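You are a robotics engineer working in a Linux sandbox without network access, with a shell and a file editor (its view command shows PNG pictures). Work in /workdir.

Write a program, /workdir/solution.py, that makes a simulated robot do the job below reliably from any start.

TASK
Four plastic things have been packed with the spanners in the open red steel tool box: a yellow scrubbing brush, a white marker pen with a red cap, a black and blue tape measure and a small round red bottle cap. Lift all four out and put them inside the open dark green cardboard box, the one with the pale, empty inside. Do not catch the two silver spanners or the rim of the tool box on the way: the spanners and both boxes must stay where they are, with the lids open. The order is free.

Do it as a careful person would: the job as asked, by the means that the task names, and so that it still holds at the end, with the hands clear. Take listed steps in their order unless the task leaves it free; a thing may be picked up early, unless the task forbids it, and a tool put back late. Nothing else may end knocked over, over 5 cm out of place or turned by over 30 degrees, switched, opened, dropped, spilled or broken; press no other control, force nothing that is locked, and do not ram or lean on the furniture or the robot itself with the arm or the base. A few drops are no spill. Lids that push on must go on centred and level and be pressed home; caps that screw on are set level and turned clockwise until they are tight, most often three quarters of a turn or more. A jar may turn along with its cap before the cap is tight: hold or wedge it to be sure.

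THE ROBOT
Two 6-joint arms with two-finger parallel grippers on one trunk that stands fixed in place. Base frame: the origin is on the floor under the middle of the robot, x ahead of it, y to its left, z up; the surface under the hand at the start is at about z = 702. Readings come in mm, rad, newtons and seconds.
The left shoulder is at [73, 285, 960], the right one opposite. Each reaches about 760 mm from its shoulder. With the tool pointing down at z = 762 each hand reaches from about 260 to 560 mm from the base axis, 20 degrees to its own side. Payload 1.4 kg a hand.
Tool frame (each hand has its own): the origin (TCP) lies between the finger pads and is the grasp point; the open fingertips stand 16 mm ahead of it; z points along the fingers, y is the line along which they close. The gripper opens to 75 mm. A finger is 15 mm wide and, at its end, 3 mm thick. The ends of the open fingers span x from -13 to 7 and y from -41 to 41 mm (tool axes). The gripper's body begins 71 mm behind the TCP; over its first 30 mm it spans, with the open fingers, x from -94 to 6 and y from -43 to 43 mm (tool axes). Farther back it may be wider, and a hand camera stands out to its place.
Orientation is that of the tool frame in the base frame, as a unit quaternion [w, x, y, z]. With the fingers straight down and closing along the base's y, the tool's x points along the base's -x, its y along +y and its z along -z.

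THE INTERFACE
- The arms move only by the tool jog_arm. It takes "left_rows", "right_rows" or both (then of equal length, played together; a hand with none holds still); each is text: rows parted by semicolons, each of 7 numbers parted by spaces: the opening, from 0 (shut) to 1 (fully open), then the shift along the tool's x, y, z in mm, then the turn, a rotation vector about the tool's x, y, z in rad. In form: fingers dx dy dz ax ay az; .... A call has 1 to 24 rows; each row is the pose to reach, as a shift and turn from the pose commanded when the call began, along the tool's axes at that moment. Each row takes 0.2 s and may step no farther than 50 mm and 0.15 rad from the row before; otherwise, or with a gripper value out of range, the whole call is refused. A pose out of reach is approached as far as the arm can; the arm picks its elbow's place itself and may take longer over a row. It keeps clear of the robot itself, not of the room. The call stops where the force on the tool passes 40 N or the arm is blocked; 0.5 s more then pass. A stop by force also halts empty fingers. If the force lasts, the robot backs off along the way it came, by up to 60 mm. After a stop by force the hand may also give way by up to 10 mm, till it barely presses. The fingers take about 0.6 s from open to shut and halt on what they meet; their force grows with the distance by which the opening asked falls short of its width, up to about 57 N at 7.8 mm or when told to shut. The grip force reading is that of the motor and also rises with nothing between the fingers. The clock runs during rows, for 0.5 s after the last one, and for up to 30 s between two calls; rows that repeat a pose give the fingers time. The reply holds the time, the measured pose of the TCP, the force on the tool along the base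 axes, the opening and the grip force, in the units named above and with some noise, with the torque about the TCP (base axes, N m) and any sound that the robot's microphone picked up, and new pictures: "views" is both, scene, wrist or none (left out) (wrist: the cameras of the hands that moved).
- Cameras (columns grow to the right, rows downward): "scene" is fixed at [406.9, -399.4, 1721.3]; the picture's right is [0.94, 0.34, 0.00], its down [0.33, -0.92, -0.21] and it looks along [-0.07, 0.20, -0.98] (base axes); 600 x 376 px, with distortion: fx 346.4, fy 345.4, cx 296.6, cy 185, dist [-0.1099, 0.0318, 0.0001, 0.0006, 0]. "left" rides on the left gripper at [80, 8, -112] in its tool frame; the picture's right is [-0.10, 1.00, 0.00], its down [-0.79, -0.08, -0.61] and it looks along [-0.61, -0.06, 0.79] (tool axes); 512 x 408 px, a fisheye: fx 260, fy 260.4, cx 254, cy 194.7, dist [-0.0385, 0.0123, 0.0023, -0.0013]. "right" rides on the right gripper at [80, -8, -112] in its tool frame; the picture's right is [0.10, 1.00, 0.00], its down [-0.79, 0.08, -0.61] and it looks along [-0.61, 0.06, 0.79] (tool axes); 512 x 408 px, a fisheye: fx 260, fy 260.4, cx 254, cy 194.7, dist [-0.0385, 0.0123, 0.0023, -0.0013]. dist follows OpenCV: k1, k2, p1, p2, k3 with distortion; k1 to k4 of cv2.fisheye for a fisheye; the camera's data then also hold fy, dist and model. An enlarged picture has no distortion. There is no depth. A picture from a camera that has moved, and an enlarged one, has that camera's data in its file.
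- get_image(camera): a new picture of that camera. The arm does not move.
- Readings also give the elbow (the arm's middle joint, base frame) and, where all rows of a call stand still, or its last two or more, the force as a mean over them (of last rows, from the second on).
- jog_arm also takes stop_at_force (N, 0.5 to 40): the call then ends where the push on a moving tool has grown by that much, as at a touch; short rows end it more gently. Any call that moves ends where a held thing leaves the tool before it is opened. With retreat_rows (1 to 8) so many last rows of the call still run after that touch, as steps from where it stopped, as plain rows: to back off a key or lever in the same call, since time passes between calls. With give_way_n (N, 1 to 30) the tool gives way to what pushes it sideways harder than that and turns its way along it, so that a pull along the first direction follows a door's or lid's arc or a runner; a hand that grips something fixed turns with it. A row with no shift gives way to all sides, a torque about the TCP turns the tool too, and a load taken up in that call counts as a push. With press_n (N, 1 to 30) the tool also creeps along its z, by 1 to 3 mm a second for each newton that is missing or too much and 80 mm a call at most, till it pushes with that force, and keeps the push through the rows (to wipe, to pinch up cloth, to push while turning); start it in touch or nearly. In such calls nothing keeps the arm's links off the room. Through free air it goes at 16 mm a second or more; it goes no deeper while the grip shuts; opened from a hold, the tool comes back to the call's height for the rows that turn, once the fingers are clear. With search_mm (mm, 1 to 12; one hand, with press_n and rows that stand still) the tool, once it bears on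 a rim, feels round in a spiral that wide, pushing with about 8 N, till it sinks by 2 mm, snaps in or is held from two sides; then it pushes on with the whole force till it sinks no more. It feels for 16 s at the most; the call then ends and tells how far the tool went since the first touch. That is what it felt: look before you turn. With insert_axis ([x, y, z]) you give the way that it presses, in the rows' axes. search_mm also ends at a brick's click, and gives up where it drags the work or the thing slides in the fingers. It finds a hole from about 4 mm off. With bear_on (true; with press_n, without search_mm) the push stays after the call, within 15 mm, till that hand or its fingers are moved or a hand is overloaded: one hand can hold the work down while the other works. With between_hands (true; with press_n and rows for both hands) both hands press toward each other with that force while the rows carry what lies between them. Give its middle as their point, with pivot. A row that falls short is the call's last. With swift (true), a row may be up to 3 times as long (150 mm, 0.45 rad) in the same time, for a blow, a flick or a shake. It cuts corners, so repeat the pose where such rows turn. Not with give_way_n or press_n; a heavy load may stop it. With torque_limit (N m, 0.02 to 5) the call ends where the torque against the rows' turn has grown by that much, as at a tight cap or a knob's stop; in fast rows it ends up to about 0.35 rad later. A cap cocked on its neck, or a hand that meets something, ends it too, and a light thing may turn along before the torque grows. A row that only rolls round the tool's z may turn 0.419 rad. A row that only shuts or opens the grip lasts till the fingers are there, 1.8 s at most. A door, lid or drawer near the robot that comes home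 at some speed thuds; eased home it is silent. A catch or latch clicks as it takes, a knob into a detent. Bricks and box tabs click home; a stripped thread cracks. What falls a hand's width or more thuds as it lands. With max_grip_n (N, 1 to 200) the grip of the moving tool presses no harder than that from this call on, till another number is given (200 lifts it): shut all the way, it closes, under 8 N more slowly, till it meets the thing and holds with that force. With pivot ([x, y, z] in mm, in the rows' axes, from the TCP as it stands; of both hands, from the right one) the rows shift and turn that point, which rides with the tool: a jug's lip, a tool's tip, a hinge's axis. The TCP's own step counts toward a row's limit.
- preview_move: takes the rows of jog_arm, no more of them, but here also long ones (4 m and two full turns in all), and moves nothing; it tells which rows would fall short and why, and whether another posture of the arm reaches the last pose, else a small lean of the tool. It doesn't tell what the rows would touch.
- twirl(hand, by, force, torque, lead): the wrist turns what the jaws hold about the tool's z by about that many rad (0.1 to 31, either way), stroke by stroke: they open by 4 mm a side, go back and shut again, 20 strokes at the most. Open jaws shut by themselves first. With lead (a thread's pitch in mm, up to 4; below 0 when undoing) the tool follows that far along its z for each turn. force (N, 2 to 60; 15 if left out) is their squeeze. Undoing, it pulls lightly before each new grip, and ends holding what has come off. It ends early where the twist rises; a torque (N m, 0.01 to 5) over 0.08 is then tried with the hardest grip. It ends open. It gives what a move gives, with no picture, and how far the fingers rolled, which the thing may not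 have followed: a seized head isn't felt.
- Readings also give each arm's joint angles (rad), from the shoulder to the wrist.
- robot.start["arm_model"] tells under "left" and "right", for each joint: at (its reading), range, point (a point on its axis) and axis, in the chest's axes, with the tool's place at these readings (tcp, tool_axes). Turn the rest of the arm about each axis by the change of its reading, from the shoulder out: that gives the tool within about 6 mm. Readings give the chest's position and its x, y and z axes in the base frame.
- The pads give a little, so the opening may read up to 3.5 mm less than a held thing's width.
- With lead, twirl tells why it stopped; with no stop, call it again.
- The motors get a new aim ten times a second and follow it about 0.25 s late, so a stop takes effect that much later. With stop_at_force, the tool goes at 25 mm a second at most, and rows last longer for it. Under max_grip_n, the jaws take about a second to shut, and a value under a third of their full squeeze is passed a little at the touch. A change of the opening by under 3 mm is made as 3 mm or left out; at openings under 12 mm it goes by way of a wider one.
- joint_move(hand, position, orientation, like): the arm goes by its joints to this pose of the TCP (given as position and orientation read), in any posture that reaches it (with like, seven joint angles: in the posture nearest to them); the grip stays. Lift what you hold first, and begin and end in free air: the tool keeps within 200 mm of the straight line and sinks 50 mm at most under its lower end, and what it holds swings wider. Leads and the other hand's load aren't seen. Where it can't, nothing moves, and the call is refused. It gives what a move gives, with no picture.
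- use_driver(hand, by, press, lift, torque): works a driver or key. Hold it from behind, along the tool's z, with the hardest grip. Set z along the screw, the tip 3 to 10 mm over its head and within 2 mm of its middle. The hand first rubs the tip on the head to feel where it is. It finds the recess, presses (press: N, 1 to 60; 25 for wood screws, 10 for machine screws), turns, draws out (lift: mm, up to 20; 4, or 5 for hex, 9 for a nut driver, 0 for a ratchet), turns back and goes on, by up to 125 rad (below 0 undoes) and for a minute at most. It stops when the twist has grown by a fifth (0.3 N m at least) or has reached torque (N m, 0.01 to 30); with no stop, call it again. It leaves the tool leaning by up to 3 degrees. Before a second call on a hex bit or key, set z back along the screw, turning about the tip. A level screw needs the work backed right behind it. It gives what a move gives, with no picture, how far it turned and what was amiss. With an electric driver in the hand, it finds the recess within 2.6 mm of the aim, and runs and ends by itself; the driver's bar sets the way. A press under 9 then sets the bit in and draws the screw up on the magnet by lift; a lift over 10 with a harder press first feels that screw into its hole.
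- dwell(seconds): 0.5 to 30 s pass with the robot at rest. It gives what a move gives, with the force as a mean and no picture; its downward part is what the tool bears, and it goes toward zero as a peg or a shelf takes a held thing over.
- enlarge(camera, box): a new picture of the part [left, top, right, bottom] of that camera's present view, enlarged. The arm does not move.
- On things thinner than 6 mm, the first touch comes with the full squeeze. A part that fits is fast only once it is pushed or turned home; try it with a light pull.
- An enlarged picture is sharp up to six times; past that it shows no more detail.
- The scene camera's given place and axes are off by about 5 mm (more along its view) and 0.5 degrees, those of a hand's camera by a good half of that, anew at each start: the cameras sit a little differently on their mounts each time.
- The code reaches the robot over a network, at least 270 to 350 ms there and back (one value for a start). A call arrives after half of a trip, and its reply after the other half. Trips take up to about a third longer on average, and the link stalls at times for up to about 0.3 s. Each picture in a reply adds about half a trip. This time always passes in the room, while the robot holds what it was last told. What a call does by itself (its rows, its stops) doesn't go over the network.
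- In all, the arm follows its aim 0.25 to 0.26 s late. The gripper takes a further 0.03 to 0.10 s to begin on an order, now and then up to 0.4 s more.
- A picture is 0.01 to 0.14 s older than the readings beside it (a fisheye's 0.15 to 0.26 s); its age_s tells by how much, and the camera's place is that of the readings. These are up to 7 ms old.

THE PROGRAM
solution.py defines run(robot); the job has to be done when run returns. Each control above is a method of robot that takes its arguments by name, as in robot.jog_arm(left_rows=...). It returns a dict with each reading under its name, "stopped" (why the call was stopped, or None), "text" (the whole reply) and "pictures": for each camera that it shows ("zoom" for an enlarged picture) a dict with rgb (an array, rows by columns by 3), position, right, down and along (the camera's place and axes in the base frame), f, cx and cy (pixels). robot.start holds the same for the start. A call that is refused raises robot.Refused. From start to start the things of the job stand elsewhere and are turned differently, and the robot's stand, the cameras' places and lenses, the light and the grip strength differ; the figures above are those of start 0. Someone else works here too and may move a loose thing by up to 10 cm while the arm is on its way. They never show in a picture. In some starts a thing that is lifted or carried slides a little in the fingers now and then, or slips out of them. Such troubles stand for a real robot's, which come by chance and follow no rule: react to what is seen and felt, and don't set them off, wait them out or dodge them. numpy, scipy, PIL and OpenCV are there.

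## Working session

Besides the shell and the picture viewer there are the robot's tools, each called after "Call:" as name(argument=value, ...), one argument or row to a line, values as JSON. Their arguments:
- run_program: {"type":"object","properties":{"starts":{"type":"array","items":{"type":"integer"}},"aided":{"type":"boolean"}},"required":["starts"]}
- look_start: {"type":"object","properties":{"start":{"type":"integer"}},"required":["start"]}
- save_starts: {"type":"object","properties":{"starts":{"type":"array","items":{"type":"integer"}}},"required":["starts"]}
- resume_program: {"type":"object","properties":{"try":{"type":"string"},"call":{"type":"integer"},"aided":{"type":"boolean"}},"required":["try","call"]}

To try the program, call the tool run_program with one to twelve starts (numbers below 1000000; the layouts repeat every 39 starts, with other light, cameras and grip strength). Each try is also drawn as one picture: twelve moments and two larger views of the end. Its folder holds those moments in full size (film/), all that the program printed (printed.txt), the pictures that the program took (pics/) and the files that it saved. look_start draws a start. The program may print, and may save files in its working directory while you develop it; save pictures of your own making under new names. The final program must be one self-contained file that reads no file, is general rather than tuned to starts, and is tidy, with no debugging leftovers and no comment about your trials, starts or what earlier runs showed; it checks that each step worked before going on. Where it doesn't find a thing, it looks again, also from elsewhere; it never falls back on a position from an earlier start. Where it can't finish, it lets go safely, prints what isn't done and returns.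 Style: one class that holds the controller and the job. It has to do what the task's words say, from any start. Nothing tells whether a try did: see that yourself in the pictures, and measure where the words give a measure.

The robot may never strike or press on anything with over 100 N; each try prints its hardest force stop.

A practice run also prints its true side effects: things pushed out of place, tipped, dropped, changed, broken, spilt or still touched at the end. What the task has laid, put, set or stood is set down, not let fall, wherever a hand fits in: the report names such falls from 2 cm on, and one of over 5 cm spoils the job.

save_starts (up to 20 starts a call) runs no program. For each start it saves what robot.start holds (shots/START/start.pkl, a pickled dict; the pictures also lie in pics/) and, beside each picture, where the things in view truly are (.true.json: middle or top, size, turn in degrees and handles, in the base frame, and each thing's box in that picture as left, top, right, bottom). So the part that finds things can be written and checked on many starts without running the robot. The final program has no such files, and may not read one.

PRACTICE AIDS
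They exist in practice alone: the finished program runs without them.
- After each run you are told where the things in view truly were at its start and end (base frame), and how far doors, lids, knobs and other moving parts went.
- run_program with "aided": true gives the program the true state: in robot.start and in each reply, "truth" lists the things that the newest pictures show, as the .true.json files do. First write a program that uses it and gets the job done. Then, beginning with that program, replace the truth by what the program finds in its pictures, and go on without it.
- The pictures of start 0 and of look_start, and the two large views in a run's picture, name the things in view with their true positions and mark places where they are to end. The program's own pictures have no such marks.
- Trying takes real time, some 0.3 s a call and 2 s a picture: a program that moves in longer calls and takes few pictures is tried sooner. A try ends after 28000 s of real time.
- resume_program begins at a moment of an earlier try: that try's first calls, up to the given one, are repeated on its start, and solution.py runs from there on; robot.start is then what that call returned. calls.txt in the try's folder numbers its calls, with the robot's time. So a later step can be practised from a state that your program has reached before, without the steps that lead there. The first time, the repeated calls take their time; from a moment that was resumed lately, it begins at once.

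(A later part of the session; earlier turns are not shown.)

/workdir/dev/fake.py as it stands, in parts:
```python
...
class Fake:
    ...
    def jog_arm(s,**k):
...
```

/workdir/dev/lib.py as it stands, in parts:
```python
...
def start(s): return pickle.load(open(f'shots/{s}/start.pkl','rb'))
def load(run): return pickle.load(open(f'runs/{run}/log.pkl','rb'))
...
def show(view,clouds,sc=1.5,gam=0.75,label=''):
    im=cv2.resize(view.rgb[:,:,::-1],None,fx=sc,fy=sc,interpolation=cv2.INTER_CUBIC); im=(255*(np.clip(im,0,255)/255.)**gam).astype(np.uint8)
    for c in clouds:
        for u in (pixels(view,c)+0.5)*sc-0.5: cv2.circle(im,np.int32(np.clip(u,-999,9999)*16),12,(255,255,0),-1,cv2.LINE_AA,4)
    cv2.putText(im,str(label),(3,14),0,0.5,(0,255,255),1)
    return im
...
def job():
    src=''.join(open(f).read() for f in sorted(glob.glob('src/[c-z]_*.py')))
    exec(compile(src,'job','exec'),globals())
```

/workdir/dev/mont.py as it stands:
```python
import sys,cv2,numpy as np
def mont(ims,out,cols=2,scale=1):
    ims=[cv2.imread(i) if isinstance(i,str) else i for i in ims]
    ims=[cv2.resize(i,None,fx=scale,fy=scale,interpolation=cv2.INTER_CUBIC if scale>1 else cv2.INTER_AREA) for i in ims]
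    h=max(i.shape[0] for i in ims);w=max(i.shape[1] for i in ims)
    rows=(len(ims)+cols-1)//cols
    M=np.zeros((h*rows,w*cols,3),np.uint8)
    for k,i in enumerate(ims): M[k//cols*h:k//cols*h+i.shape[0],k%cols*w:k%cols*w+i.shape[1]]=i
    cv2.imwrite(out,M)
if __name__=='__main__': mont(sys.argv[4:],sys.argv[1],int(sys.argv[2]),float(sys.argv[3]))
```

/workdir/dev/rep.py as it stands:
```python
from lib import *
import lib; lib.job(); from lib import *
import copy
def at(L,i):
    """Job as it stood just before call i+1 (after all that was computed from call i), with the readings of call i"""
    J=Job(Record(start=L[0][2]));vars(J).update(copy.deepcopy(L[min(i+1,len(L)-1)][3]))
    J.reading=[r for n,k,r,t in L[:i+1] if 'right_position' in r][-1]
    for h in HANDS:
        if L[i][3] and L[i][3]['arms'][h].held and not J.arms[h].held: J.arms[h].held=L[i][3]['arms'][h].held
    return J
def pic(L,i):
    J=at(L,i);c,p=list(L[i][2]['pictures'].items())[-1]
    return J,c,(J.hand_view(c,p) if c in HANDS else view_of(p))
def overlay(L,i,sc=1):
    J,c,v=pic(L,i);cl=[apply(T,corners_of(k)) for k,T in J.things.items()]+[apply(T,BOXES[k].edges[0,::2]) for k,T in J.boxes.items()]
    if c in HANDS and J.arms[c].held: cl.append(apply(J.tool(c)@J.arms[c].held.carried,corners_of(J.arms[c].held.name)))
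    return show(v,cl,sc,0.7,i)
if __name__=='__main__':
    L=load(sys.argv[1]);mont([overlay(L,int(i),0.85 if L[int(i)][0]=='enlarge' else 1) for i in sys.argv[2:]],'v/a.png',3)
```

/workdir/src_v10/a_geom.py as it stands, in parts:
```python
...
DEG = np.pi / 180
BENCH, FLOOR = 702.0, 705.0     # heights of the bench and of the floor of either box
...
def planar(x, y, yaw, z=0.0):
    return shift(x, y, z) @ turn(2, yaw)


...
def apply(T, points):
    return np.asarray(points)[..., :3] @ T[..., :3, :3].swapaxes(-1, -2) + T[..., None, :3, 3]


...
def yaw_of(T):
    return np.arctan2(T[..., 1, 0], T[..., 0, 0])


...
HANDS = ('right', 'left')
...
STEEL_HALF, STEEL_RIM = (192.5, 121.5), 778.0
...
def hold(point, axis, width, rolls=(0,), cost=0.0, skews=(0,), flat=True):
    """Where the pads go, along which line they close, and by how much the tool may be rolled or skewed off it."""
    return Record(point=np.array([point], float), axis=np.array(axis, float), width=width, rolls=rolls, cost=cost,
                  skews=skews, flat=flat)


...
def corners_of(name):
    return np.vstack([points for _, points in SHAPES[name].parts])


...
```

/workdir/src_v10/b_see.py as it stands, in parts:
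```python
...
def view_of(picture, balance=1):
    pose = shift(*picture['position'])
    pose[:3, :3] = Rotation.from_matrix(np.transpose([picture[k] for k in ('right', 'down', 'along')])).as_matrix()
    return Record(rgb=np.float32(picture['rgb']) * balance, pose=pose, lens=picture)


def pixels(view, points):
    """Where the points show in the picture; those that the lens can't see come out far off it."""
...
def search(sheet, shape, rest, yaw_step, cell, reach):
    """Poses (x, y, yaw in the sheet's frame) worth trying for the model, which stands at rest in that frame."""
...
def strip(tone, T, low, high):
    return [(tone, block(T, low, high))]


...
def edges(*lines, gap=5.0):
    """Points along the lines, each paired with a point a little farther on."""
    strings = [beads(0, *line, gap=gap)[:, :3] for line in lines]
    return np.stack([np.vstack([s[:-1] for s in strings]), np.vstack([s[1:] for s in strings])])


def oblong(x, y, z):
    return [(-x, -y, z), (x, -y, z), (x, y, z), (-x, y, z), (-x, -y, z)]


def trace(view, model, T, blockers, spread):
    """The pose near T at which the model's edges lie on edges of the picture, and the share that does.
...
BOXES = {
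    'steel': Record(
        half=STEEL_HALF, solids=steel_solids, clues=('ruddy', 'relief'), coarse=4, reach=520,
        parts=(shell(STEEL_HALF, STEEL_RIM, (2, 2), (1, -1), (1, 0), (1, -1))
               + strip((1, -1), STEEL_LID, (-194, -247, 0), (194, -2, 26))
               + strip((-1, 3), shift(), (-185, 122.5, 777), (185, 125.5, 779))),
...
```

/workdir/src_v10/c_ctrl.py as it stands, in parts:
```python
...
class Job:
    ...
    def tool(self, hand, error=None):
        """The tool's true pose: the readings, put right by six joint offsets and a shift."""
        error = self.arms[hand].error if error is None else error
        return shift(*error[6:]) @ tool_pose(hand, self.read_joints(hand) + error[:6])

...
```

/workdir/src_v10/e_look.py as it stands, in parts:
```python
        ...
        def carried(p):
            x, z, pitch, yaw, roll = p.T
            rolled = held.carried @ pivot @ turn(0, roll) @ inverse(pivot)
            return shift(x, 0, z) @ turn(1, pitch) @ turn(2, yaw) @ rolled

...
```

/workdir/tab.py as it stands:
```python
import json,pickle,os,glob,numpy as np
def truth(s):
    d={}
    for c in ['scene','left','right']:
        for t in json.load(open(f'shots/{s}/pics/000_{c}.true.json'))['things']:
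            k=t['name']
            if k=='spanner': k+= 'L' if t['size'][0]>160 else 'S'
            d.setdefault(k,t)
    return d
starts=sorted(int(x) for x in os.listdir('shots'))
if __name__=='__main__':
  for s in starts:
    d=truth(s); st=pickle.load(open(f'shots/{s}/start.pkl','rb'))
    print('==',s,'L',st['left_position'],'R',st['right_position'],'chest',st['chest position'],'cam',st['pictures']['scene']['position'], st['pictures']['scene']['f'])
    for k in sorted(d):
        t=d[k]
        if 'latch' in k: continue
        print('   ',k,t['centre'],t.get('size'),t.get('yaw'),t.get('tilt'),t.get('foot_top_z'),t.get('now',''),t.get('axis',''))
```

View /workdir/runs/030_start730581/film.png

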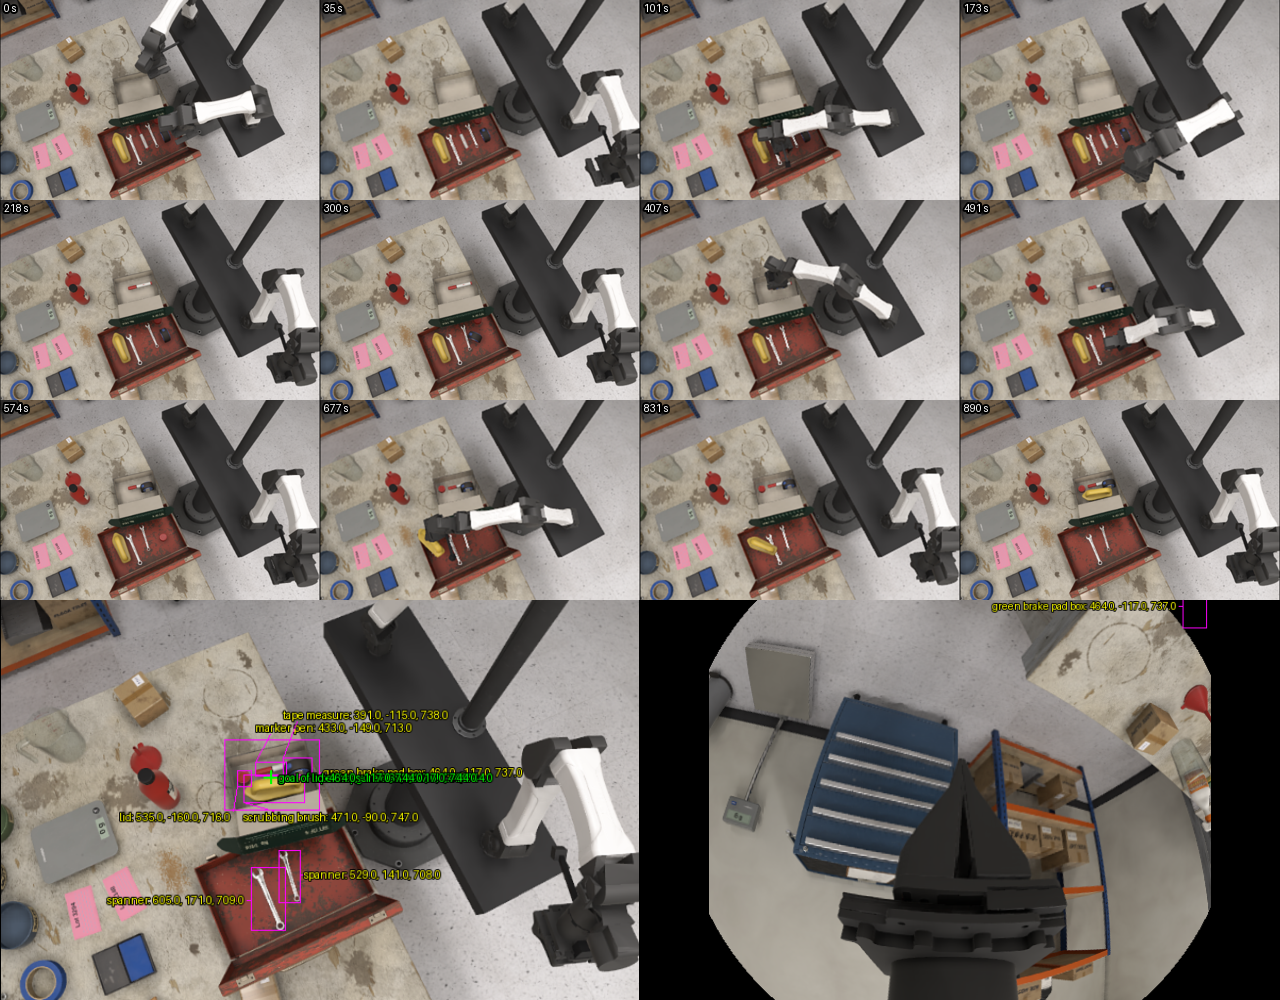

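```bash
cd /workdir && cat > dev/zooms.py <<'EOF'
"""every second zoom (the tool box) of a run: RUN [0|1]"""
import sys,glob,cv2,numpy as np,json
from lib import mont
fs=sorted(glob.glob(f'runs/{sys.argv[1]}/pics/*_zoom.png'))
fs=fs[int(sys.argv[2]) if len(sys.argv)>2 else 1::2]
ims=[]
for f in fs:
    im=cv2.resize(cv2.imread(f),None,fx=0.66,fy=0.66,interpolation=cv2.INTER_AREA);im=cv2.copyMakeBorder(im,0,max(0,400-im.shape[0]) and 0,0,0,0)
    cv2.putText(im,f.split('/')[-1][:3],(5,20),0,0.7,(0,255,255),2);ims.append(im)
h=max(i.shape[0] for i in ims);w=max(i.shape[1] for i in ims)
ims=[cv2.copyMakeBorder(i,0,h-i.shape[0],0,w-i.shape[1],0) for i in ims]
ims+=[ims[0]*0]*(-len(ims)%4)
cv2.imwrite('v/a.png',np.vstack([np.hstack(ims[i:i+4]) for i in range(0,len(ims),4)]))
EOF
./py dev/zooms.py 030_start730581 1; cat runs/030_start730581/printed.txt
```

```text
Trouble: the marker pen is not where it was
Trouble: the right arm was stopped: stopped in row 1 (right hand): the held thing left the tool; the commanded pose is now the measured one
Trouble: the left arm was stopped: stopped in row 8 (left hand): the held thing left the tool; the commanded pose is now the measured one
Trouble: the left arm is 39 mm off its path
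Trouble: the left arm was stopped: stopped in row 8 (left hand): the held thing left the tool; the commanded pose is now the measured one
Trouble: the left arm was stopped: stopped in row 10 (left hand): the held thing left the tool; the commanded pose is now the measured one
All four things are in the green box.
```

View /workdir/v/a.png

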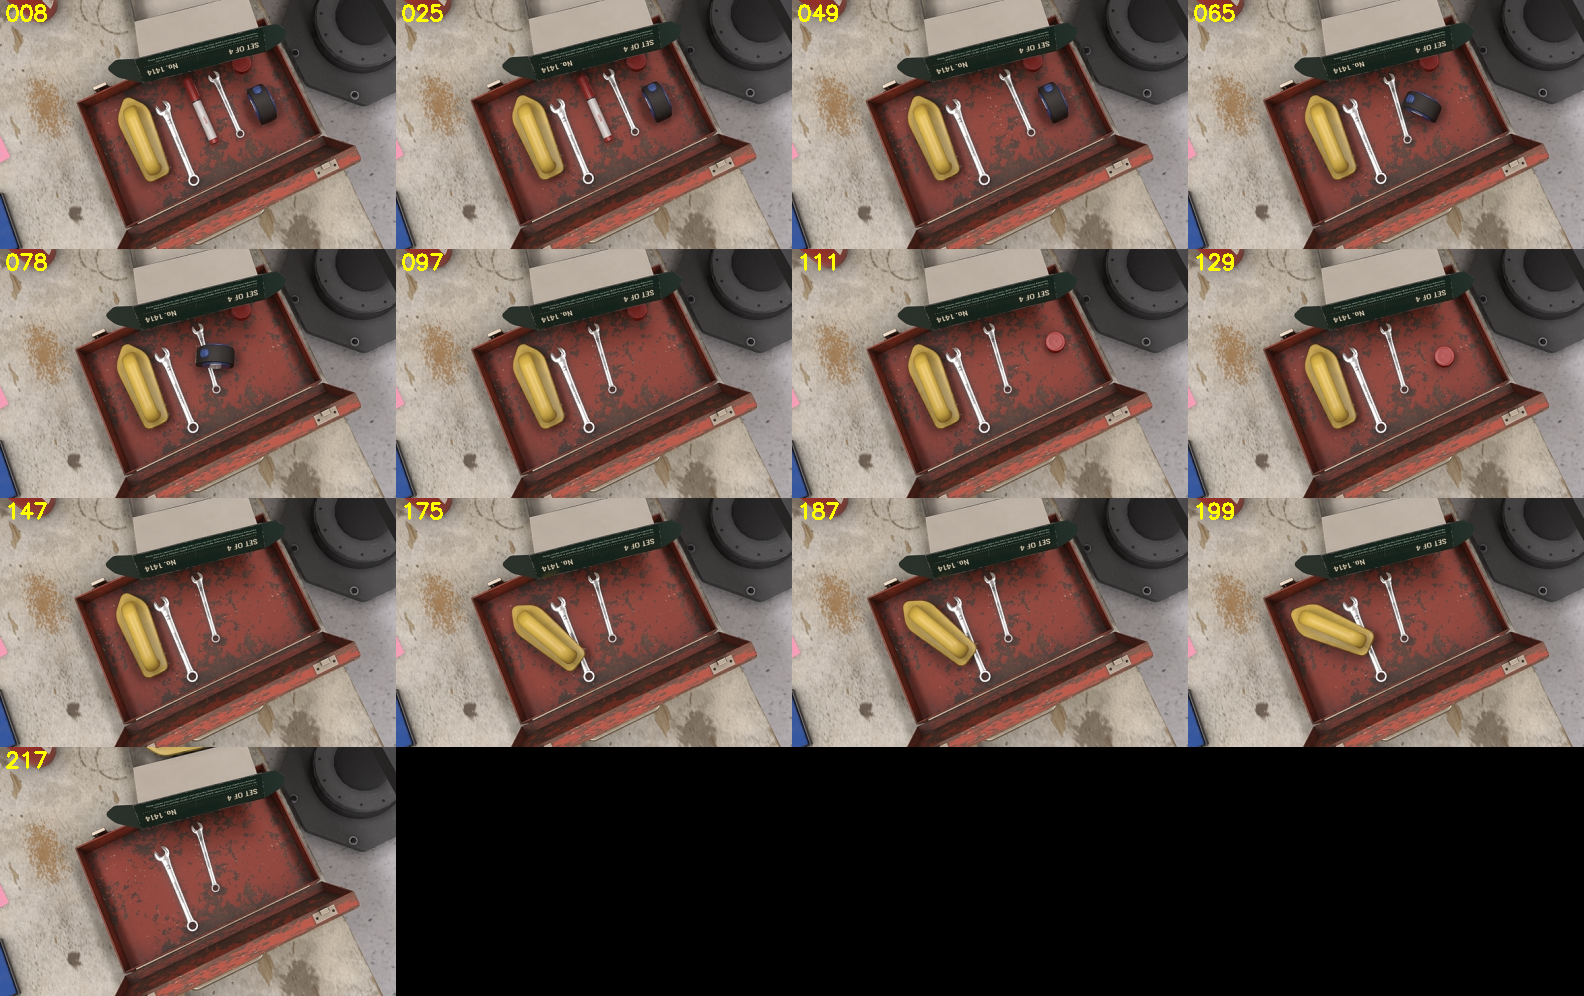

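```bash
cd /workdir && ls runs/030_start730581/film; cat runs/030_start730581/pics/055_right.json | head -c 600; echo; ./py -c "
import cv2,numpy as np
d='runs/030_start730581/pics/'
cv2.imwrite('v/a.png',np.hstack([cv2.imread(d+n+'.png') for n in ('053_right','055_right','057_right')]))
"
```

```text
00_0s.png
01_35s.png
02_101s.png
03_173s.png
04_218s.png
05_300s.png
06_407s.png
07_491s.png
08_574s.png
09_677s.png
10_831s.png
11_890s.png
{"position": [253.3, 198.4, 876.7], "right": [-0.1053, 0.9726, 0.2072], "down": [0.2292, -0.1789, 0.9568], "along": [0.9677, 0.1481, -0.204], "f": 260.0, "cx": 254.0, "cy": 194.7, "fy": 260.4, "dist": [-0.0385, 0.0123, 0.0023, -0.0013], "model": "fisheye", "age_s": 0.182}
```

View /workdir/v/a.png

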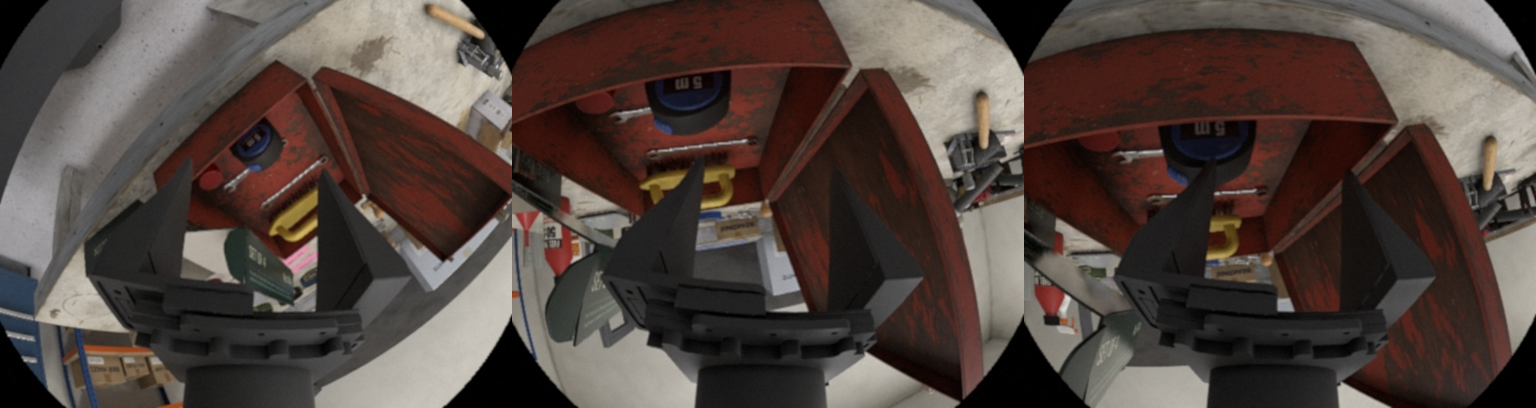

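```bash
cd /workdir && cat > dev/t_holds.py <<'EOF'
"""outcome of each grasp in the logged runs, by thing and hold"""
import glob,re,collections
st=collections.defaultdict(list)
for f in sorted(glob.glob('runs/0*/debug.txt')):
    run=f.split('/')[1]
    if int(run[:3])<10 or int(run[:3]) in range(23,30) or int(run[:3])==17: continue
    cur=None
    for l in open(f):
        m=re.search(r'\] move (.*?) (right|left) (\S+) \S+ width (\S+)',l)
        if m: cur=[m[1],m[4],run,m[3],None];continue
        if not cur: continue
        m=re.search(r'\] grip \D* (\S+) (.*)',l)
        if m: cur[4]=(m[1],m[2])
        if '] put ' in l: st[cur[0],cur[1]].append(('ok',*cur[2:]));cur=None
        elif 'Trouble' in l:
            st[cur[0],cur[1]].append((re.sub(r'.*Trouble: |right |left |\(.*\)|; the comm.*|\d+ mm','',l.strip())[:70],*cur[2:]));cur=None
for k,v in sorted(st.items()):
    print(k,len(v),sum(x[0]=='ok' for x in v))
    for x in v:
        if x[0]!='ok' and 'not where' not in x[0] or k[1]=='68': print('     ',x)
EOF
./py dev/t_holds.py | cut -c1-170; ./py dev/zooms.py 030_start522431 1
```

```text
('bottle cap', '40') 83 76
      ('the bottle cap has slipped out of the hand', '011_start59', '9.96', ('44.5', '[-1.2 -0.6 -1.8]'))
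      ('there is no room at the bottle cap', '016_start2044', '12.43', None)
      ('the arm is  off its path', '016_start75', '11.25', ('38.9', '[-0.8  1.7 -0.1]'))
      ('the hand did not get hold of the bottle cap', '018_start2046', '5.06', ('21.2', '[ 1.1  0.1 -0.4]'))
      ('the hand did not get hold of the bottle cap', '018_start2046', '7.87', ('21.2', '[-1.2  0.4 -1.7]'))
      ('the hand did not get hold of the bottle cap', '018_start2046', '14.77', ('4.6', '[-0.5 -0.5 -0.9]'))
('brush', '26') 88 79
      ('the arm is  off its path', '011_start55', '16.26', None)
      ('the arm is  off its path', '012_start64', '2.35', ('25.8', '[ 0.  -1.3  1.1]'))
      ('the hand did not get hold of the brush', '016_start2046', '5.79', ('0.9', '[-1.3 -0.  -0.2]'))
      ('the arm was stopped: stopped in row 6 : the held thing the tool', '018_start50', '12.09', ('22.2', '[ 0.9  1.1 -0.6]'))
      ('the hand does not get to the brush', '021_start3913', '1.25', None)
      ('the hand does not get to the brush', '022_start3918', '6.01', None)
      ('the arm was stopped: stopped in row 6 : the held thing the tool', '022_start3931', '2.12', ('25.7', '[1.4 0.6 0.5]'))
('brush', '37') 3 1
      ('the hand does not get to the brush', '015_start64', '6.54', None)
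      ('the hand did not get hold of the brush', '015_start64', '5.33', ('0.0', '[-3.  -6.7 -3.5]'))
('marker pen', '16.5') 93 76
      ('the hand does not get to the marker pen', '010_start55', '11.59', None)
      ('the arm was stopped: stopped in row 9 : the held thing the tool', '010_start68', '14.92', ('15.8', '[-1.  -0.8  0.5]'))
      ('the arm was stopped: stopped in row 5 : the held thing the tool', '018_start1', '3.96', ('19.2', '[-1.9 -0.  -0.6]'))
      ('the hand did not get hold of the marker pen', '018_start64', '15.04', ('0.0', '[-0.9 -1.5 -1.2]'))
      ('forced', '020_start1', '3.42', ('15.8', '[-1.1  1.6  0.1]'))
      ('forced', '020_start64', '15.05', ('15.6', '[ 0.4 -0.8 -0.9]'))
      ('the arm was stopped: stopped in row 6 : the held thing the tool', '021_start3915', '4.08', ('19.4', '[-0.5 -1.5 -1. ]'))
      ('there is no clear path for the arm', '022_start3933', '5.75', ('16.1', '[-0.5  1.3 -0.6]'))
('tape measure', '32') 63 48
      ('there is no clear path for the arm', '011_start59', '16.27', None)
      ('the arm was stopped: stopped in row 8 : the held thing the tool', '011_start59', '1.8', ('31.9', '[-1.1 -1.   0.6]'))
      ('the arm was stopped: stopped in row 5 : the held thing the tool', '012_start59', '2.09', ('31.9', '[0.7 0.6 1.1]'))
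      ('the arm was stopped: stopped in row 5 : the held thing the tool', '012_start61', '1.31', ('31.9', '[ 1.7 -0.1 -1.2]'))
      ('the arm was stopped: stopped in row 6 : the held thing the tool', '012_start61', '1.35', ('31.9', '[ 0.3 -1.3 -0. ]'))
      ('the arm was stopped: stopped in row 6 : the held thing the tool', '012_start61', '1.25', ('31.9', '[-1.   0.4 -1.3]'))
      ('the arm was stopped: stopped in row 11 : the held thing the tool', '012_start61', '4.7', ('31.9', '[0.2 0.6 1.1]'))
      ('the arm was stopped: stopped in row 7 : the held thing the tool', '012_start64', '4.92', ('31.8', '[3.3 3.  3.8]'))
      ('the arm is  off its path', '018_start75', '19.38', ('31.7', '[ 0.2 -1.4 -0. ]'))
      ('there is no clear path for the arm', '018_start75', '7.0', None)
      ('there is no clear path for the arm', '018_start75', '7.02', None)
      ('the arm was stopped: stopped in row 6 : the held thing the tool', '022_start3931', '1.24', ('31.9', '[ 0.2 -0.4 -1. ]'))
      ('the hand did not get hold of the tape measure', '022_start3931', '1.11', ('0.0', '[ 0.4  1.1 -1.5]'))
      ('the hand did not get hold of the tape measure', '022_start3931', '0.97', ('0.0', '[ 1.4 -0.6  0.4]'))
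('tape measure', '68') 28 24
      ('ok', '010_start67', '13.54', ('71.8', '[0.7 1.6 0.4]'))
      ('ok', '011_start55', '13.72', ('71.4', '[ 0.6  0.6 -1.3]'))
      ('ok', '011_start59', '20.58', ('74.1', '[-1.3 -1.1 -0.4]'))
      ('ok', '011_start65', '13.06', ('71.6', '[0.4 0.5 1. ]'))
      ('ok', '011_start72', '25.41', ('72.4', '[0.6 1.7 0.5]'))
      ('the arm was stopped: stopped in row 6 : the held thing the tool', '011_start75', '14.47', ('71.3', '[ 0.9 -0.8  1.2]'))
      ('ok', '011_start77', '13.55', ('71.6', '[0.1 0.6 0.1]'))
      ('ok', '012_start57', '13.89', ('71.8', '[0.1 0.3 0.5]'))
      ('ok', '012_start75', '14.47', ('71.3', '[-2.  -0.1 -0.2]'))
      ('ok', '012_start94', '13.72', ('71.5', '[ 0.8 -0.4  1.4]'))
      ('ok', '016_start2044', '14.72', ('71.6', '[0.1 0.3 0.6]'))
      ('ok', '016_start2046', '13.6', ('71.5', '[-0.2 -0.3  2.1]'))
      ('ok', '016_start2054', '13.31', ('71.3', '[ 1.2  1.1 -1.2]'))
      ('ok', '016_start2056', '13.93', ('72.1', '[ 0.4  1.  -0. ]'))
      ('there is no clear path for the arm', '016_start2061', '20.37', None)
      ('ok', '016_start2066', '13.6', ('71.5', '[0.4 0.6 1.1]'))
      ('ok', '018_start2044', '13.77', ('71.6', '[-0.4 -0.   0.9]'))
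      ('ok', '018_start2046', '13.6', ('71.3', '[ 0.  -0.7 -0.1]'))
      ('ok', '022_start3916', '14.09', ('71.5', '[-1.4 -0.9  0.2]'))
      ('ok', '022_start3918', '13.84', ('71.7', '[-0.3  0.   1.5]'))
      ('ok', '022_start3926', '12.9', ('71.5', '[ 0.8 -0.4  0.6]'))
      ('the hand did not get hold of the tape measure', '022_start3928', '13.5', ('0.0', '[ 1.2 -0.4 -0.1]'))
      ('ok', '022_start3928', '15.94', ('73.2', '[-1.1  0.6 -0.5]'))
      ('there is no clear path for the tape measure', '022_start3931', '13.83', None)
      ('ok', '022_start3931', '13.83', ('66.4', '[-1.6  0.4 -0.4]'))
      ('ok', '022_start3932', '14.1', ('71.4', '[ 0.1 -0.6  0.4]'))
      ('ok', '022_start3933', '22.67', ('72.0', '[ 0.5 -0.1 -0.6]'))
      ('ok', '022_start3936', '14.4', ('71.2', '[-0.6 -0.5  0.3]'))
```

View /workdir/v/a.png

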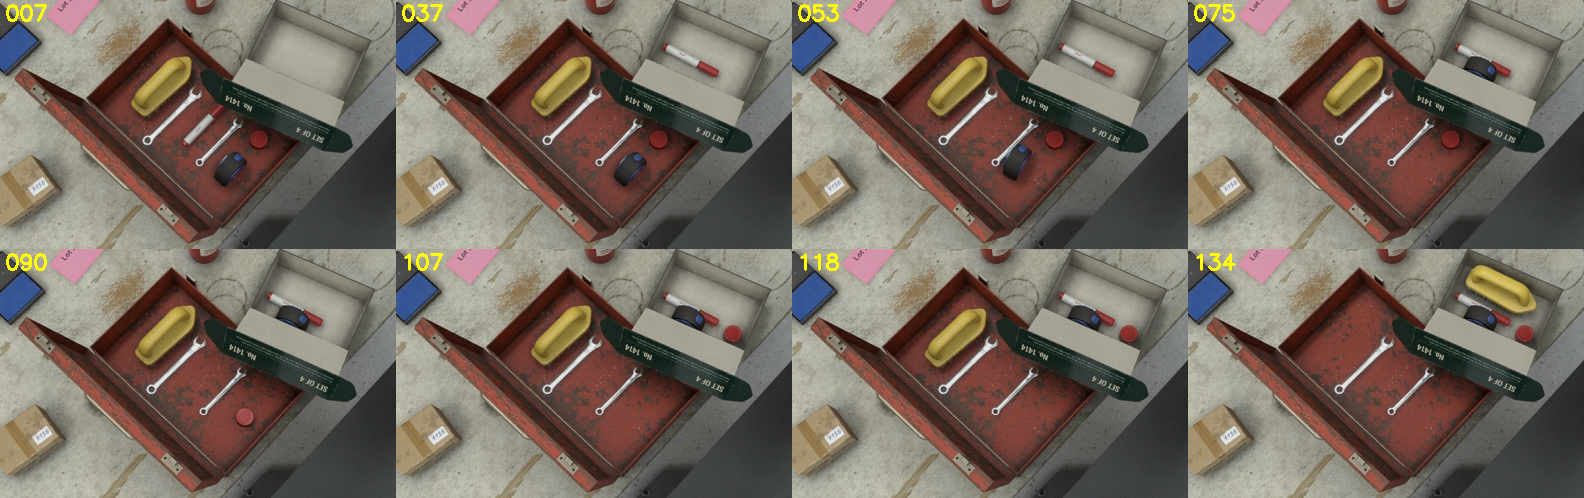

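```bash
cd /workdir && cat > solution.py <<'EOF'
import numpy as np
def run(robot):
    def say(tag, r):
        t = [x for x in (r.get('truth') or []) if 'tape' in str(x.get('name', x))[:40] or 'spanner' in str(x.get('name', x))[:40]]
        print(tag, r['right_position'], r['right_orientation'], r['right_opening'], r['right_grip_force'], r['right_wrist_force'], r['stopped'], [(x.get('middle'), x.get('turn')) for x in t])
    say('start', robot.start)
    r = robot.jog_arm(right_rows='1 0 0 0 0 0 0', views='both'); say('open', r)
    for f in (6, 12, 25, 45):
        r = robot.jog_arm(right_rows='0 0 0 0 0 0 0', max_grip_n=f, views='both'); say(f, r)
EOF
```

```text
(no output)
```

Call:
resume_program(
  try="030_start730581",
  call=42,
  aided=true,
)

```text
start 730581: the program ran to its end; ended at 293 s after 5 calls; force stops 0; side effects: none; picture: runs/031_start730581/film.png
truly, at the start (base frame, mm): scrubbing brush middle [660.0, 137.0, 747.0], turned -90.0 degrees; green brake pad box middle [464.0, -118.0, 737.0], turned -10.0 degrees; marker pen middle [540.0, 134.0, 714.0], turned -90.0 degrees; tape measure middle [429.0, 174.0, 738.0], turned -90.0 degrees; lid middle [430.0, 84.0, 716.0], turned -90.0 degrees; spanner middle [605.0, 171.0, 709.0], turned -90.0 degrees; spanner middle [490.0, 144.0, 708.0], turned -90.0 degrees; tool box lid middle [550.0, 320.0, 896.0], turned to 100.0 degrees (shut 0.0, open 100.0); green brake pad box lid middle [495.0, 40.0, 840.0], turned to 150.0 degrees (shut 0.0, open 150.0); red tool box middle [550.0, 154.0, 740.0], turned 0.0 degrees; right tool box latch middle [690.0, 25.0, 764.0], turned to 0.0 degrees (shut 0.0, open 60.0)
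truly, at the end (base frame, mm): scrubbing brush middle [660.0, 137.0, 747.0], turned -90.0 degrees; green brake pad box middle [464.0, -117.0, 737.0], turned -11.0 degrees; marker pen middle [436.0, -136.0, 714.0], turned -10.0 degrees; tape measure middle [476.0, 162.0, 738.0], turned -50.0 degrees; lid middle [430.0, 84.0, 716.0], turned -90.0 degrees; spanner middle [605.0, 171.0, 709.0], turned -90.0 degrees; spanner middle [517.0, 142.0, 708.0], turned -98.0 degrees; red tool box middle [550.0, 154.0, 740.0], turned 0.0 degrees; left tool box latch middle [410.0, 25.0, 764.0], turned to 0.0 degrees (shut 0.0, open 60.0); green brake pad box lid middle [496.0, 42.0, 840.0], turned to 150.0 degrees (shut 0.0, open 150.0); tool box lid middle [550.0, 320.0, 896.0], turned to 100.0 degrees (shut 0.0, open 100.0); right tool box latch middle [690.0, 25.0, 764.0], turned to 0.0 degrees (shut 0.0, open 60.0); spark plugs carton middle [715.0, 375.0, 729.0], turned -99.0 degrees
truly, parts that move: tool box lid turns from 0 (shut) to 100 (open) degrees: 100 at the start, 100 to 100 on the way, 100 at the end; green brake pad box lid turns from 0 (shut) to 150 (open) degrees: 150 at the start, 150 to 150 on the way, 150 at the end; right tool box latch turns from 0 (shut) to 60 (open) degrees: 0 at the start, 0 to 0 on the way, 0 at the end; left tool box latch turns from 0 (shut) to 60 (open) degrees: 0 at the start, 0 to 0 on the way, 0 at the end
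start [423.8, 175.0, 747.8] [0.256, 0.046, 0.963, 0.07] 74.9 0.0 [-6.9, -10.2, 1.4] None [(None, None), (None, None), (None, None)]
open [423.9, 175.1, 747.9] [0.256, 0.047, 0.963, 0.069] 74.9 0.0 [-6.8, -7.6, 2.3] None [(None, None), (None, None), (None, None)]
6 [425.2, 176.2, 745.0] [0.26, 0.048, 0.962, 0.074] 71.1 10.4 [-3.0, -4.4, 0.8] None [(None, None), (None, None), (None, None)]
12 [425.2, 176.2, 745.0] [0.26, 0.048, 0.962, 0.074] 71.1 10.4 [-3.6, -4.1, 0.8] None [(None, None), (None, None), (None, None)]
25 [425.9, 180.4, 744.0] [0.26, 0.05, 0.961, 0.084] 34.6 0.4 [6.6, 11.0, -2.6] stopped in row 1 (right hand): the held thing left the tool; the commanded pose is now the measured one [(None, None), (None, None), (None, None)]
45 [423.7, 181.4, 744.4] [0.26, 0.049, 0.961, 0.084] 0.0 0.0 [3.8, 6.4, -1.4] None [(None, None), (None, None), (None, None)]
```

```bash
cd /workdir && ls runs/031_start730581/pics; ./py -c "
import cv2,numpy as np,glob
fs=sorted(glob.glob('runs/031_start730581/pics/*_right.png'))[-5:];print(fs)
cv2.imwrite('v/a.png',np.hstack([cv2.resize(np.uint8((cv2.imread(f)[20:330,90:420]/255)**0.6*255),None,fx=1.5,fy=1.5) for f in (fs[0],fs[1],fs[3])]))
"
```

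```text
061_right.json
061_right.png
061_scene.json
061_scene.png
062_right.json
062_right.png
062_scene.json
062_scene.png
063_right.json
063_right.png
063_scene.json
063_scene.png
064_right.json
064_right.png
064_scene.json
064_scene.png
065_right.json
065_right.png
065_scene.json
065_scene.png
['runs/031_start730581/pics/061_right.png', 'runs/031_start730581/pics/062_right.png', 'runs/031_start730581/pics/063_right.png', 'runs/031_start730581/pics/064_right.png', 'runs/031_start730581/pics/065_right.png']
```

View /workdir/v/a.png

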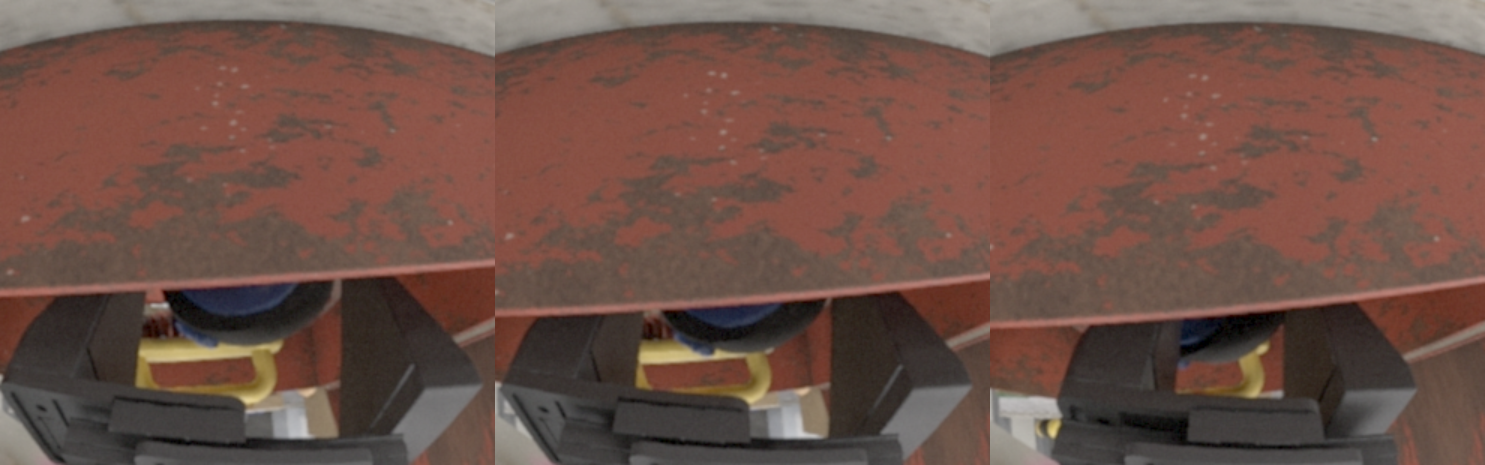

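```bash
cd /workdir && cat > solution.py <<'EOF'
import numpy as np
from scipy.spatial.transform import Rotation
def run(robot):
    def say(tag, r):
        print(tag, r['right_position'], r['right_opening'], r['right_grip_force'], r['right_wrist_force'], r['stopped'])
    R = Rotation.from_quat(np.roll(robot.start['right_orientation'], -1)).as_matrix()
    d = R.T @ [0, 0, -8]
    say('deeper', robot.jog_arm(right_rows=f'1 {d[0]/2} {d[1]/2} {d[2]/2} 0 0 0; 1 {d[0]} {d[1]} {d[2]} 0 0 0; 1 {d[0]} {d[1]} {d[2]} 0 0 0'))
    say('shut', robot.jog_arm(right_rows='0 0 0 0 0 0 0', max_grip_n=45))
    say('dwell', robot.dwell(seconds=3))
    d = R.T @ [0, 0, 25]
    say('lift', robot.jog_arm(right_rows=f'0 {d[0]/2} {d[1]/2} {d[2]/2} 0 0 0; 0 {d[0]} {d[1]} {d[2]} 0 0 0; 0 {d[0]} {d[1]} {d[2]} 0 0 0', views='wrist'))
    say('dwell', robot.dwell(seconds=3))
EOF
cat > /tmp/v4.py <<'EOF'
from lib import *
import lib; lib.job(); from lib import *
import json
from PIL import Image
d='runs/030_start730581/pics/'
print([json.load(open(d+n+'.json'))['position'] for n in ('053_right','055_right','057_right')])
EOF
./py /tmp/v4.py; sed -n 1,40p dev/t_shift.py
```

```text
[[166.2, 203.6, 1014.7], [253.3, 198.4, 876.7], [270.8, 180.1, 854.0]]
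"""offline: play the job's decisions on true layouts"""
from t_plan import *
from multiprocessing import Pool
def one(s):
    J=setup(s);out=[str(s)];t=time.time()
    def move(options,later=()):
        w,c=J.leave_room(options,later) if later else (options[0],0);g=w.grasp;J.arms[g.hand].seen_at=g.q;p=J.place_of(J.things[g.name]);J.things[g.name]=w.thing
        z=level_of(g.name,w.thing)-FLOOR;roll=abs(np.arcsin(w.tool[2,1]))/DEG
        S=J.surroundings(None,(g.name,))[1:];gp=gaps([(w.thing[None],filling_of(g.name))],S)[0,0]
        gs=[min([x for x,s in zip(gp,S) if s.tag==tag],default=60) for tag in ('card','packed')]
        out.append(f'| {"clash " if c>100 else ""}{g.name[:4]} {g.hand[0]}{g.hold.width:.0f} {g.cost:.0f}+{w.cost-g.cost:.0f}'+(f' r{roll:.0f}' if roll>9 else '')+(' RELAY' if J.place_of(w.thing)=='steel' else ' REPACK' if p=='card' else f' [{gs[0]:.0f},{gs[1]:.0f}]' if g.name=='brush' else '')+(f' RISE{z:.0f}' if z>1 else ''))
    def drag(w):
        out.append(f'| drag {w.name[:4]} {w.hand[0]} {w.cost:.0f}>{w.after:.0f}');J.things[w.name]=w.thing
    J.move,J.drag=move,drag
    while not all(J.tries[n]>=8 for n in J.left_over()): J.advance()
    return ' '.join(out+['LEFT '+str(J.left_over()) if J.left_over() else '',f'{time.time()-t:.0f}s'])
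with Pool(2) as p:
    for r in p.imap(one,[int(a) for a in sys.argv[1:]] or [s for s in starts if s<39 and s!=9]+[55]): print(r,flush=True)
```

Call:
resume_program(
  try="030_start730581",
  call=42,
  aided=true,
)

```text
start 730581: the program ran to its end; ended at 298 s after 5 calls; force stops 0; side effects: none; picture: runs/032_start730581/film.png
truly, at the start (base frame, mm): scrubbing brush middle [660.0, 137.0, 747.0], turned -90.0 degrees; green brake pad box middle [464.0, -118.0, 737.0], turned -10.0 degrees; marker pen middle [540.0, 134.0, 714.0], turned -90.0 degrees; tape measure middle [429.0, 174.0, 738.0], turned -90.0 degrees; lid middle [430.0, 84.0, 716.0], turned -90.0 degrees; spanner middle [605.0, 171.0, 709.0], turned -90.0 degrees; spanner middle [490.0, 144.0, 708.0], turned -90.0 degrees; tool box lid middle [550.0, 320.0, 896.0], turned to 100.0 degrees (shut 0.0, open 100.0); green brake pad box lid middle [495.0, 40.0, 840.0], turned to 150.0 degrees (shut 0.0, open 150.0); red tool box middle [550.0, 154.0, 740.0], turned 0.0 degrees; right tool box latch middle [690.0, 25.0, 764.0], turned to 0.0 degrees (shut 0.0, open 60.0)
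truly, at the end (base frame, mm): scrubbing brush middle [660.0, 137.0, 747.0], turned -90.0 degrees; green brake pad box middle [464.0, -117.0, 737.0], turned -11.0 degrees; marker pen middle [436.0, -136.0, 714.0], turned -10.0 degrees; tape measure middle [478.0, 159.0, 738.0], turned -47.0 degrees; lid middle [430.0, 84.0, 716.0], turned -90.0 degrees; spanner middle [605.0, 171.0, 709.0], turned -90.0 degrees; spanner middle [523.0, 141.0, 708.0], turned -100.0 degrees; red tool box middle [550.0, 154.0, 740.0], turned 0.0 degrees; left tool box latch middle [410.0, 25.0, 764.0], turned to 0.0 degrees (shut 0.0, open 60.0); green brake pad box lid middle [496.0, 42.0, 840.0], turned to 150.0 degrees (shut 0.0, open 150.0); tool box lid middle [550.0, 320.0, 896.0], turned to 100.0 degrees (shut 0.0, open 100.0); right tool box latch middle [690.0, 25.0, 764.0], turned to 0.0 degrees (shut 0.0, open 60.0); spark plugs carton middle [715.0, 375.0, 729.0], turned -99.0 degrees
truly, parts that move: tool box lid turns from 0 (shut) to 100 (open) degrees: 100 at the start, 100 to 100 on the way, 100 at the end; green brake pad box lid turns from 0 (shut) to 150 (open) degrees: 150 at the start, 150 to 150 on the way, 150 at the end; right tool box latch turns from 0 (shut) to 60 (open) degrees: 0 at the start, 0 to 0 on the way, 0 at the end; left tool box latch turns from 0 (shut) to 60 (open) degrees: 0 at the start, 0 to 0 on the way, 0 at the end
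deeper [424.2, 174.7, 741.2] 74.9 0.1 [-4.5, -4.3, 1.0] None
shut [425.2, 177.8, 739.9] 0.0 27.3 [-0.4, 1.5, 0.6] None
dwell [425.3, 177.5, 739.6] 0.0 27.2 [-0.2, 1.2, 0.2] None
lift [420.1, 169.3, 741.9] 0.0 26.6 [-0.6, 0.0, -3.8] None
dwell [420.3, 169.4, 742.4] 0.0 27.1 [-0.5, 0.5, -2.4] None
```

```bash
cd /workdir && sed -i 's/d = R.T @ \[0, 0, -8\]/d = R.T @ [10, 0, 0]/; s/d = R.T @ \[0, 0, 25\]/d = R.T @ [0, 0, 45]/' solution.py && cat > /tmp/v5.py <<'EOF'
from lib import *
import lib; lib.job(); from lib import *
import json
from PIL import Image
def load_pic(f):
    p=json.load(open(f+'.json'));p['rgb']=np.array(Image.open(f+'.png').convert('RGB'));return p
ims=[]
for f in ('runs/030_start730581/pics/055_right','runs/030_start730581/pics/057_right','runs/031_start730581/pics/061_right'):
    v=view_of(load_pic(f));box=planar(550,154,0);tape=planar(429,174,-90*DEG,705)
    seen,share=trace(v,edges(oblong(191.5,120.5,STEEL_RIM),oblong(192.5,121.5,BENCH+1),gap=4),box,[],(25,25,25,25))
    print(f,(seen-box)[:3,3].round(1),(yaw_of(seen)/DEG).round(1),share)
    ims.append(show(v,[apply(box,BOXES['steel'].edges[0]),apply(tape,corners_of('tape measure'))],1,0.7,0))
mont(ims,'v/a.png',3)
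EOF
./py /tmp/v5.py
```

```text
runs/030_start730581/pics/055_right [2.3 3.7 1.1] -2.4 0.7918088737201365
runs/030_start730581/pics/057_right [0.7 2.1 2.1] -2.6 0.7487437185929648
runs/031_start730581/pics/061_right [0.1 0.3 4.6] -4.2 0.6195121951219512
```

Call:
resume_program(
  try="030_start730581",
  call=42,
  aided=true,
)

```text
start 730581: the program ran to its end; ended at 296 s after 5 calls; force stops 0; side effects: tape measure is still touched; green box lid is still touched; picture: runs/033_start730581/film.png
truly, at the start (base frame, mm): scrubbing brush middle [660.0, 137.0, 747.0], turned -90.0 degrees; green brake pad box middle [464.0, -118.0, 737.0], turned -10.0 degrees; marker pen middle [540.0, 134.0, 714.0], turned -90.0 degrees; tape measure middle [429.0, 174.0, 738.0], turned -90.0 degrees; lid middle [430.0, 84.0, 716.0], turned -90.0 degrees; spanner middle [605.0, 171.0, 709.0], turned -90.0 degrees; spanner middle [490.0, 144.0, 708.0], turned -90.0 degrees; tool box lid middle [550.0, 320.0, 896.0], turned to 100.0 degrees (shut 0.0, open 100.0); green brake pad box lid middle [495.0, 40.0, 840.0], turned to 150.0 degrees (shut 0.0, open 150.0); red tool box middle [550.0, 154.0, 740.0], turned 0.0 degrees; right tool box latch middle [690.0, 25.0, 764.0], turned to 0.0 degrees (shut 0.0, open 60.0)
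truly, at the end (base frame, mm): scrubbing brush middle [660.0, 137.0, 747.0], turned -90.0 degrees; green brake pad box middle [464.0, -117.0, 737.0], turned -11.0 degrees; marker pen middle [436.0, -136.0, 714.0], turned -10.0 degrees; tape measure middle [440.0, 160.0, 754.0], turned -64.0 degrees; lid middle [430.0, 84.0, 716.0], turned -90.0 degrees; spanner middle [605.0, 171.0, 709.0], turned -90.0 degrees; spanner middle [490.0, 144.0, 708.0], turned -90.0 degrees; red tool box middle [550.0, 154.0, 740.0], turned 0.0 degrees; left tool box latch middle [410.0, 25.0, 764.0], turned to 0.0 degrees (shut 0.0, open 60.0); green brake pad box lid middle [496.0, 42.0, 840.0], turned to 149.9 degrees (shut 0.0, open 150.0); tool box lid middle [550.0, 320.0, 896.0], turned to 100.0 degrees (shut 0.0, open 100.0); right tool box latch middle [690.0, 25.0, 764.0], turned to 0.0 degrees (shut 0.0, open 60.0); spark plugs carton middle [715.0, 375.0, 729.0], turned -99.0 degrees
truly, parts that move: tool box lid turns from 0 (shut) to 100 (open) degrees: 100 at the start, 100 to 100 on the way, 100 at the end; green brake pad box lid turns from 0 (shut) to 150 (open) degrees: 150 at the start, 149.9 to 150 on the way, 149.9 at the end; right tool box latch turns from 0 (shut) to 60 (open) degrees: 0 at the start, 0 to 0 on the way, 0 at the end; left tool box latch turns from 0 (shut) to 60 (open) degrees: 0 at the start, 0 to 0 on the way, 0 at the end
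deeper [433.3, 175.7, 748.5] 74.9 0.1 [-8.8, -9.9, 2.5] None
shut [433.7, 176.5, 749.3] 71.4 39.9 [3.3, 6.8, 1.3] None
dwell [433.9, 176.5, 749.2] 71.4 40.4 [3.7, 6.1, 2.4] None
lift [424.1, 162.3, 756.7] 71.4 39.9 [-1.9, -1.9, -5.7] None
dwell [426.4, 165.2, 766.1] 71.4 39.9 [2.2, 4.4, -3.8] None
```

```bash
cd /workdir && ls runs/033_start730581/pics; cat > /tmp/v6.py <<'EOF'
from lib import *
import lib; lib.job(); from lib import *
import json,glob
from PIL import Image
def load_pic(f):
    p=json.load(open(f+'.json'));p['rgb']=np.array(Image.open(f+'.png').convert('RGB'));return p
f=sorted(glob.glob('runs/033_start730581/pics/*_right.png'))[-1][:-4]
p=load_pic(f);a=cv2.resize(np.uint8((p['rgb'][20:330,90:420,::-1]/255)**0.6*255),None,fx=1.5,fy=1.5)
# a successful lengthwise hold from a logged run
from rep import *
L=load('022_start3933');out=[a]
for i,(n,k,r,t) in enumerate(L):
    if i and r.get('pictures') and t:
        for h in HANDS:
            if h in r['pictures'] and t['arms'][h].held and t['arms'][h].held.hold.width==68 and len(out)<3:
                J,c,v=pic(L,i);im=np.uint8((np.array(r['pictures'][h]['rgb'])[...,::-1]/255)**0.6*255).copy()
                for u in pixels(v,apply(J.tool(h)@J.arms[h].held.carried,corners_of('tape measure'))): cv2.circle(im,(int(u[0]),int(u[1])),1,(0,255,0),-1)
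                out.append(cv2.resize(im[20:330,90:420],None,fx=1.5,fy=1.5));print(J.arms[h].held.carried.round(2))
cv2.imwrite('v/a.png',np.hstack(out))
EOF
./py /tmp/v6.py
```

```text
065_right.json
065_right.png
[[ 0.   0.9 -0.5 15.5]
 [ 1.  -0.  -0.   1. ]
 [-0.  -0.5 -0.9 36. ]
 [ 0.   0.   0.   1. ]]
[[ 0.   0.9 -0.5 15.5]
 [ 1.  -0.  -0.   1. ]
 [-0.  -0.5 -0.9 36. ]
 [ 0.   0.   0.   1. ]]
```

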